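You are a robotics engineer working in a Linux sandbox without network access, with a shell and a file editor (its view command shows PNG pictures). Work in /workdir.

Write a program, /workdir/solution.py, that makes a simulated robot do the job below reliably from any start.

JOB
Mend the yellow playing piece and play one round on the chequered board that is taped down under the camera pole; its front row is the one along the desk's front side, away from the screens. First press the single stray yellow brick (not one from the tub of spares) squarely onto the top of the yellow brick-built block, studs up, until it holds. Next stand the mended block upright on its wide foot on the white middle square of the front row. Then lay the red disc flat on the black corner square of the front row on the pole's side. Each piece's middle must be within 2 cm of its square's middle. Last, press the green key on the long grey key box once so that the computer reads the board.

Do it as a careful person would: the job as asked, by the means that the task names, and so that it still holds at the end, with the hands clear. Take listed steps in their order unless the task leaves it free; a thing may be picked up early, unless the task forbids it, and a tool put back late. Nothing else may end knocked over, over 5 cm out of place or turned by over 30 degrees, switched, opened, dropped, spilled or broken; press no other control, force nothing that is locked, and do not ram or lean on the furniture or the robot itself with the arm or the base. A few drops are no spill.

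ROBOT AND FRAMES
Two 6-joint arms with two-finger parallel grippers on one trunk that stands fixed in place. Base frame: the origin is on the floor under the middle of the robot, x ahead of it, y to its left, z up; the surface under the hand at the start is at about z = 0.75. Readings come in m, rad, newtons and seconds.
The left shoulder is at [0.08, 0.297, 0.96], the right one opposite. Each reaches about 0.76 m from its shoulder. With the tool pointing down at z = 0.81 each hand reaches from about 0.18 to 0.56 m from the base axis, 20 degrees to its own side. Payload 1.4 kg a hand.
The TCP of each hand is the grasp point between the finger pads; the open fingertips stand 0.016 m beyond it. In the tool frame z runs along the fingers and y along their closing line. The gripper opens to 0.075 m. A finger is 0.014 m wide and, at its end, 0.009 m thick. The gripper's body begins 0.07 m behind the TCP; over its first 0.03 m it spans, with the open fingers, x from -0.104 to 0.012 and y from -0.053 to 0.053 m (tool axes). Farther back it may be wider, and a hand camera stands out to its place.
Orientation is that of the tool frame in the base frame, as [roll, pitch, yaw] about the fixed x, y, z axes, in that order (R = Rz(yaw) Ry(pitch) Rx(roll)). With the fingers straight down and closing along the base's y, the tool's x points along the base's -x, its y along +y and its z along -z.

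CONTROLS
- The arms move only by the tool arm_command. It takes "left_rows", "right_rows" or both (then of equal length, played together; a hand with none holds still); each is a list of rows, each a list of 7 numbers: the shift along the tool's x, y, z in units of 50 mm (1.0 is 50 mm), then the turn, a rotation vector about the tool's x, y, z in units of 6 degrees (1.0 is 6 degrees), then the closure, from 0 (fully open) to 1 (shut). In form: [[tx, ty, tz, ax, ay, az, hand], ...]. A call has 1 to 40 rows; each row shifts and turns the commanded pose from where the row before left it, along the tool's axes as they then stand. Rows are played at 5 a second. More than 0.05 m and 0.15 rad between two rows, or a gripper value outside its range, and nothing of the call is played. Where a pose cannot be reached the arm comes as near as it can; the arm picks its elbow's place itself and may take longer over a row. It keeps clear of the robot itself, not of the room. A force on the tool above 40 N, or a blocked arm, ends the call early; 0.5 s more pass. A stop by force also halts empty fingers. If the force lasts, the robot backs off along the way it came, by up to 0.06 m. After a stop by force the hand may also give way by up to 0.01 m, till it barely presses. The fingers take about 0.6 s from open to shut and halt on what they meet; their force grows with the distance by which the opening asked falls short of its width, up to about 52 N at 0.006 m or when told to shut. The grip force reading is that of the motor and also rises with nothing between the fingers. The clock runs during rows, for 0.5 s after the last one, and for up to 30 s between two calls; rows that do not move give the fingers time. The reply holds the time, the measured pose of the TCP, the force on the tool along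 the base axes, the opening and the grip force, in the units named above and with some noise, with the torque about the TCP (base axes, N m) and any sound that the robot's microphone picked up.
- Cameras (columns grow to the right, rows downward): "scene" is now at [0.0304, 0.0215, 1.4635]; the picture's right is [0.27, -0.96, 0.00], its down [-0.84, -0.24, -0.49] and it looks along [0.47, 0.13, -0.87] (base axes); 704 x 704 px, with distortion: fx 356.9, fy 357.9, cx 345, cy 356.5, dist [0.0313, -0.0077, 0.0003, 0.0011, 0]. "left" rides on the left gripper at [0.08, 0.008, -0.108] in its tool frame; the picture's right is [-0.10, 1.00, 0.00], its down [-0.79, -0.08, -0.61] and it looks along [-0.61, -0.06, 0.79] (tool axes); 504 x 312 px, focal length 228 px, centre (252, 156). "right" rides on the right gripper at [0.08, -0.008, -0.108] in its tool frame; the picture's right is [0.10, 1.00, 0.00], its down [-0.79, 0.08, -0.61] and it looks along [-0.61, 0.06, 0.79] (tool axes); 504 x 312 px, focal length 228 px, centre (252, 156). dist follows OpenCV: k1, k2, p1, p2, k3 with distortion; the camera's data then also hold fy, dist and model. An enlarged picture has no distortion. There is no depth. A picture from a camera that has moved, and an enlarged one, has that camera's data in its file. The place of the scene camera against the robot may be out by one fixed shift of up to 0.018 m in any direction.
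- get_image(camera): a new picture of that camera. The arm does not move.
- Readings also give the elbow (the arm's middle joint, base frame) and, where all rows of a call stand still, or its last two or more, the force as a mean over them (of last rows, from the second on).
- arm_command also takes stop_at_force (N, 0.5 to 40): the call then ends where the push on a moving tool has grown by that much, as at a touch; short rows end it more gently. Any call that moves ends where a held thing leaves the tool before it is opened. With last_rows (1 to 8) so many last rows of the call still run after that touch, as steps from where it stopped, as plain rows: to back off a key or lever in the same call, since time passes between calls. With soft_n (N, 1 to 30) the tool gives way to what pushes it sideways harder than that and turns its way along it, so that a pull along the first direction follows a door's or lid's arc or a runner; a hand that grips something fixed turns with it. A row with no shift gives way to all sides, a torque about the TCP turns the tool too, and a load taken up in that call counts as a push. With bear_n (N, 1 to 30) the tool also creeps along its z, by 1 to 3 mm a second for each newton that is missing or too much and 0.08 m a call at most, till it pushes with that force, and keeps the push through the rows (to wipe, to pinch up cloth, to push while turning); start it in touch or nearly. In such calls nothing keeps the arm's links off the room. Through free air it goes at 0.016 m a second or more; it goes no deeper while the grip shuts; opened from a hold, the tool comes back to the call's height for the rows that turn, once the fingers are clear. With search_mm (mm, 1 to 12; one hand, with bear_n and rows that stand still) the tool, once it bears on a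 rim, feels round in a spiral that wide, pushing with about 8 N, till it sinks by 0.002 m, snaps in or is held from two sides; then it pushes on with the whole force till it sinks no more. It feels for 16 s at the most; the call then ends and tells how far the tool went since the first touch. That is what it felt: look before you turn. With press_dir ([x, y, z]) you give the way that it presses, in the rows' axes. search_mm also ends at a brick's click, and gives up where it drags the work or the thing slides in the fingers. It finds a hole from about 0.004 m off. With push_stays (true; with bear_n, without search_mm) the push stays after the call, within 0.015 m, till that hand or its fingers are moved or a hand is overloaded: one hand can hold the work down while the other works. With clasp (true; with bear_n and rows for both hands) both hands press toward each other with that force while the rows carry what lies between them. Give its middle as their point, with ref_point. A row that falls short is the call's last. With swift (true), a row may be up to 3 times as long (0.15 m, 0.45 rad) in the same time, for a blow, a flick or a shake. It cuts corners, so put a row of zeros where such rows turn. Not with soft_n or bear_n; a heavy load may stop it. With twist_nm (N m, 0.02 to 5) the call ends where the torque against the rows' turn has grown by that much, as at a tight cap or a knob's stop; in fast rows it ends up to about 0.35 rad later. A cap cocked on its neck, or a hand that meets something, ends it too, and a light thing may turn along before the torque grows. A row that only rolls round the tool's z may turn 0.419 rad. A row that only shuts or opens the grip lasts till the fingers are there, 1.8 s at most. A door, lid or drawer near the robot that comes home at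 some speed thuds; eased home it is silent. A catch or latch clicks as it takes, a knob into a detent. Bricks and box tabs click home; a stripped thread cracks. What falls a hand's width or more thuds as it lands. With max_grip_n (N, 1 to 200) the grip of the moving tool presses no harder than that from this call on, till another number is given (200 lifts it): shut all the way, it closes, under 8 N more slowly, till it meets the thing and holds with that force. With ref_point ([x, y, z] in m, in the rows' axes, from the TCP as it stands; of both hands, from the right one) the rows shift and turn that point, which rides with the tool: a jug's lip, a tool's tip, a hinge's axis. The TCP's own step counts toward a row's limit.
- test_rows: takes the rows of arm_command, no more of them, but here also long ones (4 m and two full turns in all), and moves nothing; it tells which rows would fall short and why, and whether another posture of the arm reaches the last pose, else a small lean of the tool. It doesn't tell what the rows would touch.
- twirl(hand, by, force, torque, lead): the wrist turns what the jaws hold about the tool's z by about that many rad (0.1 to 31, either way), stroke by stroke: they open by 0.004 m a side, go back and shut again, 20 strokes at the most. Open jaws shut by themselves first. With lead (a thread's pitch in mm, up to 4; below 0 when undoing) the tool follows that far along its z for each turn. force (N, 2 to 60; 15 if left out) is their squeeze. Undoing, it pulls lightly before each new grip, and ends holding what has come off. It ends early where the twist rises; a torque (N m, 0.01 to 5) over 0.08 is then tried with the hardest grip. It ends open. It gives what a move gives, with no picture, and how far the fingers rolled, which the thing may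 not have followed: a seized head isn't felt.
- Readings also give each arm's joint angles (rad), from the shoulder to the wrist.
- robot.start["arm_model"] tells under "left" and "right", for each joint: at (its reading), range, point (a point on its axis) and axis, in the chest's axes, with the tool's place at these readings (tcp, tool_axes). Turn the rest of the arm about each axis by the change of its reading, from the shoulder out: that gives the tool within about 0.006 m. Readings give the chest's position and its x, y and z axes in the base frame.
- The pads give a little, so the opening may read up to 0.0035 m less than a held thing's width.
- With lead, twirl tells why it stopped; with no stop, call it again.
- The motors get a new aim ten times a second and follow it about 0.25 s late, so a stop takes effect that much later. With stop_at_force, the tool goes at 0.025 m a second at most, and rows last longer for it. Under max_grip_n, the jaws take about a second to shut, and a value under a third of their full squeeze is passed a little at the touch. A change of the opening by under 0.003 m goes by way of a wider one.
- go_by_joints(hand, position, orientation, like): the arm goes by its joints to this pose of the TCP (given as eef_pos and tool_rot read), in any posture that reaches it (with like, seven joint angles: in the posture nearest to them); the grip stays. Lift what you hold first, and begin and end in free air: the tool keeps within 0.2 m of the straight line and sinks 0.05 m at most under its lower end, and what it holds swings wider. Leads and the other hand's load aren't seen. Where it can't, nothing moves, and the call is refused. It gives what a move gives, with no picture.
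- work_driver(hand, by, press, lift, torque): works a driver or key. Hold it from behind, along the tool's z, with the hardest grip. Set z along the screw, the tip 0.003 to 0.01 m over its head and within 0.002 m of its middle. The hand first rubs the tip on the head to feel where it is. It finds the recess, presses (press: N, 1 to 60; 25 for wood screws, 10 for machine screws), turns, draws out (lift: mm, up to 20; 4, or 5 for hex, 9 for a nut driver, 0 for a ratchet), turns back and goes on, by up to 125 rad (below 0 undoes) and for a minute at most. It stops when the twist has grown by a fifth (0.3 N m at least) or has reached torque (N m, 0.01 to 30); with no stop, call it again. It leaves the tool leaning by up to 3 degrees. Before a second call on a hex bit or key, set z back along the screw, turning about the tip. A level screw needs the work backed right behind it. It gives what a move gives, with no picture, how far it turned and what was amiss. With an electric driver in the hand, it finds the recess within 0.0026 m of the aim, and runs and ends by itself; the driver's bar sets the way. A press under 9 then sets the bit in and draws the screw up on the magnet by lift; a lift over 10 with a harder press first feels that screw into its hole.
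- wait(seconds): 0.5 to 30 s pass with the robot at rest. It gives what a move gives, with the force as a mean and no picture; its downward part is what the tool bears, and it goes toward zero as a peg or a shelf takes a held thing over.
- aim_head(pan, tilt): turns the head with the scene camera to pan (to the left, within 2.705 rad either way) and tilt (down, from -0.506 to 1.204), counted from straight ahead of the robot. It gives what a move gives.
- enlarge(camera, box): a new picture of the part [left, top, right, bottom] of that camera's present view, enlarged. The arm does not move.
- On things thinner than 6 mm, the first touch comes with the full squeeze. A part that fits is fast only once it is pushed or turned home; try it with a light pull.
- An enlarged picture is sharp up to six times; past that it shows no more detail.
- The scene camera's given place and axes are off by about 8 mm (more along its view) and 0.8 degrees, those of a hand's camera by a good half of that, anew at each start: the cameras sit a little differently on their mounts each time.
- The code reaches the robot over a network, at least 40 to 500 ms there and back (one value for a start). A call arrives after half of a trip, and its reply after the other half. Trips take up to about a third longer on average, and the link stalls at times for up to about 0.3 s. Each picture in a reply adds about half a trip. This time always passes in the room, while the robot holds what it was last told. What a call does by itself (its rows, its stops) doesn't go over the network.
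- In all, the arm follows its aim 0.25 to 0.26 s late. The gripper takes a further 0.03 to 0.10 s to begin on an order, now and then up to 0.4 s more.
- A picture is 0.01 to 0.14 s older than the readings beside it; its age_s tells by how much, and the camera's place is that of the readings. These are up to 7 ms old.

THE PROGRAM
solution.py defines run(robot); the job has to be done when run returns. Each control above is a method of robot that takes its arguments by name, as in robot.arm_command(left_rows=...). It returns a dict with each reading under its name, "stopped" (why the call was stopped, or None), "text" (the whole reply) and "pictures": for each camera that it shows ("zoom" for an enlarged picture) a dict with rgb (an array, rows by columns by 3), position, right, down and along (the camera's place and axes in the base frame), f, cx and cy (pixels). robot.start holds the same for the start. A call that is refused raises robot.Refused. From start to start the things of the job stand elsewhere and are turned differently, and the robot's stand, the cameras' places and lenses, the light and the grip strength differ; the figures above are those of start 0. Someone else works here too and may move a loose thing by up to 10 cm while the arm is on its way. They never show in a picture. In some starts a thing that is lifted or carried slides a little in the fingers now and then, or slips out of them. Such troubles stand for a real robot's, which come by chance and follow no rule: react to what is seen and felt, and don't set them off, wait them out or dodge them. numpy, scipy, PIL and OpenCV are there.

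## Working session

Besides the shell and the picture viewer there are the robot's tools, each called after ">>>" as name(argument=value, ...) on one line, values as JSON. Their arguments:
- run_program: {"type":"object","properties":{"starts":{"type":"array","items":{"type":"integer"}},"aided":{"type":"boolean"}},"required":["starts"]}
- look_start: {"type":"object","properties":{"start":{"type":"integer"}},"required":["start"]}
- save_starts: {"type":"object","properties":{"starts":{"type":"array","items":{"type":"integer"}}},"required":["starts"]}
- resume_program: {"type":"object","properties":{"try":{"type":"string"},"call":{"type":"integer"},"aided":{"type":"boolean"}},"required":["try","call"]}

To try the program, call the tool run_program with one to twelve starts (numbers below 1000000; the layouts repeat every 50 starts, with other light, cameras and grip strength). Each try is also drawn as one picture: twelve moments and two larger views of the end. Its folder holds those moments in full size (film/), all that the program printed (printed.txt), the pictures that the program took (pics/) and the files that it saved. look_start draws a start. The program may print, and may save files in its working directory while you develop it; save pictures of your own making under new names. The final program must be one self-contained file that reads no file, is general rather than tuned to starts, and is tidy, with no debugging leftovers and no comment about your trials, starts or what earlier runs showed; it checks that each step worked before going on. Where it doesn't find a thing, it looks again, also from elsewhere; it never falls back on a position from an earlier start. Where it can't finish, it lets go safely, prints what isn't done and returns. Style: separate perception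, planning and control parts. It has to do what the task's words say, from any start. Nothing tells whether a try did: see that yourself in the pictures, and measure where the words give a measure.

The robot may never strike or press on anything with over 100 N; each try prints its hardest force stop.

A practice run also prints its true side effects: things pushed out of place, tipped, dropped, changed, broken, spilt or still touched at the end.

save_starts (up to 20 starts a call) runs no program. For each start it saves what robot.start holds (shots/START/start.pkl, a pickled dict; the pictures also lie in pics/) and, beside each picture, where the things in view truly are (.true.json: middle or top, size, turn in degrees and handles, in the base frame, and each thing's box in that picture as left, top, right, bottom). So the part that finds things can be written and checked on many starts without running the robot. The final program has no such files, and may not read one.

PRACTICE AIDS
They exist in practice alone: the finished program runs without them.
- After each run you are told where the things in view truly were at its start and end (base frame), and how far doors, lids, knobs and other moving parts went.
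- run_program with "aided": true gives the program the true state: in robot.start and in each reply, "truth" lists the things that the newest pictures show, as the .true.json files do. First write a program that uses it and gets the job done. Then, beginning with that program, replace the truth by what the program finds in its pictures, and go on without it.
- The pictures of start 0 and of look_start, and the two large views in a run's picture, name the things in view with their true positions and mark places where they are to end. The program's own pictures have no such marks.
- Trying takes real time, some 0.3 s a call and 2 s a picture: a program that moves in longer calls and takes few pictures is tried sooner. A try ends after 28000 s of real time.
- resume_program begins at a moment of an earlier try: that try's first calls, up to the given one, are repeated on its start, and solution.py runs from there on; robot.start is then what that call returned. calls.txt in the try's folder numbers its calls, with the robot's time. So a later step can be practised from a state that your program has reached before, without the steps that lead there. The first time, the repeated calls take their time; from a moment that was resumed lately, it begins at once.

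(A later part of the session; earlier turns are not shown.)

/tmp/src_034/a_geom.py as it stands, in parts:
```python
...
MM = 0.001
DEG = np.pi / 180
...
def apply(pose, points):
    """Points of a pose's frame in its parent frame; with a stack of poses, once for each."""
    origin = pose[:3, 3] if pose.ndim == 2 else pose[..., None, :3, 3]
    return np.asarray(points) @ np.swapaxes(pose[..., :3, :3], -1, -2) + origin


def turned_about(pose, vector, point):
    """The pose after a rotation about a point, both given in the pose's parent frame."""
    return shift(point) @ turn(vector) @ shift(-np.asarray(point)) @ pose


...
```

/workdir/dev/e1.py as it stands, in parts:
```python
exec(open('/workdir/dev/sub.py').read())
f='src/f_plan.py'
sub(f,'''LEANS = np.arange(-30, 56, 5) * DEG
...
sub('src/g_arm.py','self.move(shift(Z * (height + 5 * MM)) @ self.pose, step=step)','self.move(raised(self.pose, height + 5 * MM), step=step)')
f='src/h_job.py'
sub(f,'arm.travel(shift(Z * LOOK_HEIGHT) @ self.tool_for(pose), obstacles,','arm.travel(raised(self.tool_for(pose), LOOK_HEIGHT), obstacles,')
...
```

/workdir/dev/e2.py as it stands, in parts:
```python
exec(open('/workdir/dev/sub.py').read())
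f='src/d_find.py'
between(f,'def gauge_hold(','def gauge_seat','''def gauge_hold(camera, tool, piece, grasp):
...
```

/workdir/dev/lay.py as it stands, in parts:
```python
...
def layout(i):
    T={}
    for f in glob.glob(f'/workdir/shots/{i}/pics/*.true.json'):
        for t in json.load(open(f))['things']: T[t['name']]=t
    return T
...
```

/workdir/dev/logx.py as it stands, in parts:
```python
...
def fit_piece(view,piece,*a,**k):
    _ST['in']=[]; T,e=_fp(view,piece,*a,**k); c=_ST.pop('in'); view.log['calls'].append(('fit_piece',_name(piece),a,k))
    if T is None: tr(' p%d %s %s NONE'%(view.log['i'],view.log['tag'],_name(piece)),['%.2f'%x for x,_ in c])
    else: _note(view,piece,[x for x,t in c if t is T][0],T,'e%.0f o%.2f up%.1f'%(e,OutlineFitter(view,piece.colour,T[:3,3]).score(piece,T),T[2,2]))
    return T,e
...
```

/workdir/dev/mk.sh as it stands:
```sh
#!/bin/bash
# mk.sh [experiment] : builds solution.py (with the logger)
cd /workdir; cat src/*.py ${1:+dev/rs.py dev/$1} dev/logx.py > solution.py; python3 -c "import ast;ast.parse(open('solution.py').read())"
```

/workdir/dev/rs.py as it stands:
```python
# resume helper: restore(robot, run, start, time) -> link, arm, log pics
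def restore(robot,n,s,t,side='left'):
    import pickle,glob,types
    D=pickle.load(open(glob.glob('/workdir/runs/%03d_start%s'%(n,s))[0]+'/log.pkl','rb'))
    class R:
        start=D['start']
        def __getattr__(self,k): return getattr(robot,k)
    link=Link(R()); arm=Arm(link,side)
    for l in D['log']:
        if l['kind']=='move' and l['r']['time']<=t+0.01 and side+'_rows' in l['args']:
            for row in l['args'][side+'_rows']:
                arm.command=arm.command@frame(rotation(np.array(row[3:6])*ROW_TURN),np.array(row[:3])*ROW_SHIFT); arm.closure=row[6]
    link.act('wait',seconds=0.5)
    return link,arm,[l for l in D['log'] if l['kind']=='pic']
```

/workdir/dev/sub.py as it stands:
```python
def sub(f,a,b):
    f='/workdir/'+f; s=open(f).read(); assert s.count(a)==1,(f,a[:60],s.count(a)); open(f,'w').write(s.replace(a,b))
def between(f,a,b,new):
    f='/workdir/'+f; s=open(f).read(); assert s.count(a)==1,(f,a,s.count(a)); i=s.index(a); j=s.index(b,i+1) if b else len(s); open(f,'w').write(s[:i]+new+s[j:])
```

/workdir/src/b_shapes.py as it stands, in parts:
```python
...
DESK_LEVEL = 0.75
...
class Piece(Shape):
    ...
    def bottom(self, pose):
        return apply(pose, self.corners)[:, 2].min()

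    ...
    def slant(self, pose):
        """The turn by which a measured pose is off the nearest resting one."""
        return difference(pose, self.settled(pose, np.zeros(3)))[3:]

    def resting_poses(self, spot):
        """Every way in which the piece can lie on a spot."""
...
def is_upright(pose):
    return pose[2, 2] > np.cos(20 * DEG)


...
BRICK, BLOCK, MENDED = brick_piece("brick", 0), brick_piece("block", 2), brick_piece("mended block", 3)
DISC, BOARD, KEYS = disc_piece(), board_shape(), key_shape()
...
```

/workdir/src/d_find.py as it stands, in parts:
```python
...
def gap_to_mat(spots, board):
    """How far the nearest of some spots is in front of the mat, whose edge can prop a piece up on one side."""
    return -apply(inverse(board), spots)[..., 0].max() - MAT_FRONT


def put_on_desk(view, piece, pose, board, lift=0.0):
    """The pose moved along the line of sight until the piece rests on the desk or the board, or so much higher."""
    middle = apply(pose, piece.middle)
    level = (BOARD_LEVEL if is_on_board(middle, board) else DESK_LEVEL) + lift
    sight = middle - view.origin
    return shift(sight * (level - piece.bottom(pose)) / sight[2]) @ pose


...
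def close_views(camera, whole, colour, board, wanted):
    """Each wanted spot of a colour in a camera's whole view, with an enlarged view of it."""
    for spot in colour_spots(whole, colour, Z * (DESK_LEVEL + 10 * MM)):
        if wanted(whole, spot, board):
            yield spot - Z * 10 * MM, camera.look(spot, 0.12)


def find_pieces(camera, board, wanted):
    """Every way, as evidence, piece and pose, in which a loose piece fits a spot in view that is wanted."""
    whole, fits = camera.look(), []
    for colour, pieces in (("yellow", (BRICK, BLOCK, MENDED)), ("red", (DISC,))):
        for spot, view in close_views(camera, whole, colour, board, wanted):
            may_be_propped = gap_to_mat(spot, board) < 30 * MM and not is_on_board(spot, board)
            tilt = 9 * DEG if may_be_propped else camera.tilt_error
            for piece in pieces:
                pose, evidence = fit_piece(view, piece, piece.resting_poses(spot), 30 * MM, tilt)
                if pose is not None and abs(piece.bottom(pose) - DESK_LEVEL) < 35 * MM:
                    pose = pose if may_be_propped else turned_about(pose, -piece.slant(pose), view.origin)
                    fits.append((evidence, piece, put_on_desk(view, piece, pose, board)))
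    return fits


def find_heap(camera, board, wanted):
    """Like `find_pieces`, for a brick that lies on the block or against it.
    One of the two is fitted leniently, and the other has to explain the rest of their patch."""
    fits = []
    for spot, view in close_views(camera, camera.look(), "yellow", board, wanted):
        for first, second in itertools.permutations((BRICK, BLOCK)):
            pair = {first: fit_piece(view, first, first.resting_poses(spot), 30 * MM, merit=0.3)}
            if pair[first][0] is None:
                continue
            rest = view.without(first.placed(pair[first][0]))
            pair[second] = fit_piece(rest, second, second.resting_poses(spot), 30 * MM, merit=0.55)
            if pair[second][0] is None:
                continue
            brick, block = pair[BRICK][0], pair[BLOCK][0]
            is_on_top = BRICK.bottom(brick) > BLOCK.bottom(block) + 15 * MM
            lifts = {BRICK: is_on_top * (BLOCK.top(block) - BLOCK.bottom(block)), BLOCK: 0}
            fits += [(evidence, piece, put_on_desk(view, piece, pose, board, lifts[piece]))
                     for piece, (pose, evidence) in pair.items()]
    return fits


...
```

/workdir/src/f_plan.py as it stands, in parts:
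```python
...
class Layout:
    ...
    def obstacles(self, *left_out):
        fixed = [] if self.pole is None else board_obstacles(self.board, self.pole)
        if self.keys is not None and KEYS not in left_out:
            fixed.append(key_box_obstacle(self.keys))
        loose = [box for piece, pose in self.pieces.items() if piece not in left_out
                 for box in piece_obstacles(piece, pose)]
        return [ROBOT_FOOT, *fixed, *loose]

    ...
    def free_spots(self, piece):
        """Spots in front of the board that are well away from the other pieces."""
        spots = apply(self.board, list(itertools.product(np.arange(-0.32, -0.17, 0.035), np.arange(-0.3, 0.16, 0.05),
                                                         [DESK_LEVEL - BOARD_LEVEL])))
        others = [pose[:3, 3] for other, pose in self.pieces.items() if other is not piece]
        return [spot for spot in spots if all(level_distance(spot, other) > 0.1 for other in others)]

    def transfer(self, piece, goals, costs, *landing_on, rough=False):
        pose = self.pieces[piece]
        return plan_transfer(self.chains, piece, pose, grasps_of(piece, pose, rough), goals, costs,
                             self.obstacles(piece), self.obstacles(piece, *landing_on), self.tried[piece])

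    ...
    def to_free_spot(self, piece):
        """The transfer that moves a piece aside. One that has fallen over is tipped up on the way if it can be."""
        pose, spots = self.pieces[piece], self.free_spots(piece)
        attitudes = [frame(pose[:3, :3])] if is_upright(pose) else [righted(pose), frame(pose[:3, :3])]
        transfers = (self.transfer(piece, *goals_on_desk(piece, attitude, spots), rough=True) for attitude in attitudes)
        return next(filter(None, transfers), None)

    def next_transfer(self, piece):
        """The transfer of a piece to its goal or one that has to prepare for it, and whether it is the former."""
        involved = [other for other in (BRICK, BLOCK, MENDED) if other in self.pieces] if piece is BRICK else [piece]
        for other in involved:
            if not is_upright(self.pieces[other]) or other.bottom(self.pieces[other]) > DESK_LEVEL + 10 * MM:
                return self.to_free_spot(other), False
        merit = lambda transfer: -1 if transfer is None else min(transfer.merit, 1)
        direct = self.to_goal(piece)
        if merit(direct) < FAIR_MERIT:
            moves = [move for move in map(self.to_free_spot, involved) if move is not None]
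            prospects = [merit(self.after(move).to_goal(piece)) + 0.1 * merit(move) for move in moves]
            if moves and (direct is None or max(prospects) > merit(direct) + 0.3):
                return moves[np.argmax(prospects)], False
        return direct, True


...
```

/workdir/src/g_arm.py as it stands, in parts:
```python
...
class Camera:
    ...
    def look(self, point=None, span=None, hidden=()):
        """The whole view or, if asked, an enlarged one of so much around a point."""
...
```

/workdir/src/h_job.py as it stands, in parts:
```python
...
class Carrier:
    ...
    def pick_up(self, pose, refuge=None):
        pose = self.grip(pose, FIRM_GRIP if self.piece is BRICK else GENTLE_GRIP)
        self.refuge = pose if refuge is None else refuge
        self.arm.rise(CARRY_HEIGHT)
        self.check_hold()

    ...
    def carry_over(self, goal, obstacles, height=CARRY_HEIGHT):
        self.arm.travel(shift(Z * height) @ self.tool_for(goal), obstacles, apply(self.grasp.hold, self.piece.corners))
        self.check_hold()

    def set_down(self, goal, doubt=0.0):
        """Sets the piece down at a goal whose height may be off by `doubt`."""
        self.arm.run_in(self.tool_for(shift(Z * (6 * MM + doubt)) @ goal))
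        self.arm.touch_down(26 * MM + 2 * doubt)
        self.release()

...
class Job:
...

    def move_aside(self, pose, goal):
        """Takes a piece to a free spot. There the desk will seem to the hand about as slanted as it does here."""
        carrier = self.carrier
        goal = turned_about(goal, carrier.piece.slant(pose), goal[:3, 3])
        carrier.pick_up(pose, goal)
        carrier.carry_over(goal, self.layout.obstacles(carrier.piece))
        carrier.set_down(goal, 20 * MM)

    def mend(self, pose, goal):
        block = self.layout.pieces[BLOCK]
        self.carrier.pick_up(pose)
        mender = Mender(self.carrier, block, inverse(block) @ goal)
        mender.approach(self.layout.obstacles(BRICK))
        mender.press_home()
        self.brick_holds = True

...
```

```bash
cd /workdir; cat > /tmp/e3.py <<'EOF'
exec(open('/workdir/dev/sub.py').read())
between('src/d_find.py','def find_pieces(','def find_heap(','''def fit_level(view, piece, spot, board, tilt_error):
    """The pose of a piece that lies level near a spot, or None, and the evidence for it."""
    pose, evidence = fit_piece(view, piece, piece.resting_poses(spot), 30 * MM, tilt_error)
    if pose is None or abs(piece.bottom(pose) - DESK_LEVEL) > 35 * MM:
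        return None, 0.0
    return put_on_desk(view, piece, turned_about(pose, -piece.slant(pose), view.origin), board), evidence


def fit_propped(view, piece, spot, board):
    """Like `fit_level`, for bricks that stand with one side on the edge of the mat."""
    if piece is DISC or abs(gap_to_mat(spot, board)) > 25 * MM:
        return None, 0.0
    pose, evidence = fit_piece(view, piece, piece.resting_poses(spot), 30 * MM, 9 * DEG)
    if pose is None or not is_upright(pose):
        return None, 0.0
    pose = put_on_desk(view, piece, pose, board)
    return (pose, evidence) if gap_to_mat(apply(pose, piece.corners), board) < 0 else (None, 0.0)


def find_pieces(camera, board, wanted):
    """Every way, as evidence, piece and pose, in which a loose piece fits a spot in view that is wanted."""
    whole, fits = camera.look(), []
    for colour, pieces in (("yellow", (BRICK, BLOCK, MENDED)), ("red", (DISC,))):
        for (spot, view), piece in itertools.product(close_views(camera, whole, colour, board, wanted), pieces):
            ways = fit_level(view, piece, spot, board, camera.tilt_error), fit_propped(view, piece, spot, board)
            fits += [(evidence, piece, pose) for pose, evidence in ways if pose is not None]
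    return fits


''')
sub('src/f_plan.py','''        spots = apply(self.board, list(itertools.product(np.arange(-0.32, -0.17, 0.035), np.arange(-0.3, 0.16, 0.05),
''','''        spots = apply(self.board, list(itertools.product(np.linspace(-0.32, -0.2, 5), np.arange(-0.3, 0.16, 0.05),
''')
sub('src/f_plan.py','''    def transfer(self, piece, goals, costs, *landing_on, rough=False):
        pose = self.pieces[piece]
''','''    def level_pose(self, piece):
        """The pose of a piece without the slant that the edge of the mat may give it."""
        pose = self.pieces[piece]
        return turned_about(pose, -piece.slant(pose), apply(pose, piece.middle))

    def must_be_moved(self, piece, is_pressed_on):
        """Whether a piece has fallen over or lies on another, or may lack the level ground to be pressed on."""
        pose = self.pieces[piece]
        is_unsteady = is_pressed_on and gap_to_mat(apply(pose, piece.corners), self.board) < 2 * MM
        return not is_upright(pose) or piece.bottom(pose) > DESK_LEVEL + 10 * MM or is_unsteady

    def transfer(self, piece, goals, costs, *landing_on, rough=False):
        pose = self.level_pose(piece)
''')
sub('src/f_plan.py','pose, spots = self.pieces[piece], self.free_spots(piece)','pose, spots = self.level_pose(piece), self.free_spots(piece)')
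sub('src/f_plan.py','''            if not is_upright(self.pieces[other]) or other.bottom(self.pieces[other]) > DESK_LEVEL + 10 * MM:
''','''            if self.must_be_moved(other, is_pressed_on=other is not piece):
''')
between('src/h_job.py','    def move_aside(','    def mend(','''    def move_aside(self, pose, goal):
        """Takes a piece to a free spot. There the hand will misjudge the desk's slant about as much as here."""
        carrier, piece = self.carrier, self.carrier.piece
        goal = turned_about(goal, piece.slant(pose) - piece.slant(self.layout.pieces[piece]), goal[:3, 3])
        carrier.pick_up(pose, goal)
        carrier.carry_over(goal, self.layout.obstacles(piece))
        carrier.set_down(goal, 20 * MM)

''')
EOF
python3 /tmp/e3.py; cat dev/lay.py; sed -i 's/at(.middle brick.,.75)@yaw(.middle brick.)/at("middle brick",.75)@yaw("middle brick")/' dev/t5.py; python3 dev/t5.py 1 2 7 13 19 34 43 45 47 49
```

```text
import json,glob,numpy as np
def layout(i):
    T={}
    for f in glob.glob(f'/workdir/shots/{i}/pics/*.true.json'):
        for t in json.load(open(f))['things']: T[t['name']]=t
    return T
if __name__=='__main__':
  for i in range(40):
    T=layout(i); c=lambda n:np.array(T[n].get('centre',T[n].get('top')))[:2]*1e3 if n in T else np.array([np.nan]*2)
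    r=lambda p,s:np.hypot(p[0]-60,p[1]-300*s)
    b,k,d,q=c('top brick'),c('middle brick'),c('disc'),c('front centre square'); q2=c('front right square')
    print('%2d brick %3.0f %4.0f r%3.0f | block %3.0f %4.0f y%4.0f r%3.0f/%3.0f | disc %3.0f %4.0f r%3.0f/%3.0f | sq %3.0f %4.0f r%3.0f/%3.0f  r%3.0f/%3.0f | bk %3.0f kd %3.0f'%(i,*b,r(b,1),*k,T['middle brick']['yaw'],r(k,1),r(k,-1),*d,r(d,1),r(d,-1),*q,r(q,1),r(q,-1),r(q2,1),r(q2,-1),np.linalg.norm(b-k),np.linalg.norm(k-d)))
 1 | br l1.19 w16 l0 | me l1.19 w16 l0 | (0.47) di r0.59 w49 l-30 > di l1.11 w49 l20 t10
 2 | (None) bl l0.55 w32 l-30 > br l1.19 w32 l0 | me l1.11 w16 l20 | di l1.08 w49 l25 t7
 7 | br l1.12 w16 l15 | me l1.17 w16 l0 | (-0.09) di r0.59 w49 l-30 > di l1.12 w49 l-10 t8
13 | br l1.15 w32 l-10 | me r1.00 w16 l50 | (0.28) di r0.60 w49 l-30 > di l1.07 w49 l30 t8
19 | br l1.16 w16 l0 | me l1.02 w16 l20 | (0.29) di r0.60 w49 l-30 > di r1.06 w49 l35 t7
34 | (None) bl l-0.14 w32 l-30 > br l1.19 w16 l0 | me l1.16 w32 l-5 | di l1.11 w49 l20 t7
43 | (1.14) bl l0.75 w32 l10 > br l1.19 w32 l0 | me l1.10 w32 l25 | di l1.03 w49 l30 t4
45 | br l1.14 w16 l-10 | (0.59) me l1.06 w16 l-20 > me l1.18 w32 l0 | di l1.09 w49 l20 t4
47 | (1.18) bl l1.13 w16 l0 > br l1.19 w16 l0 | me l1.19 w16 l0 | di l1.10 w49 l20 t5
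49 | br l1.19 w16 l0 | me l1.04 w32 l40 | di l0.67 w49 l40 t10
```

```bash
cd /workdir; dev/mk.sh
```

```text
(no output)
```

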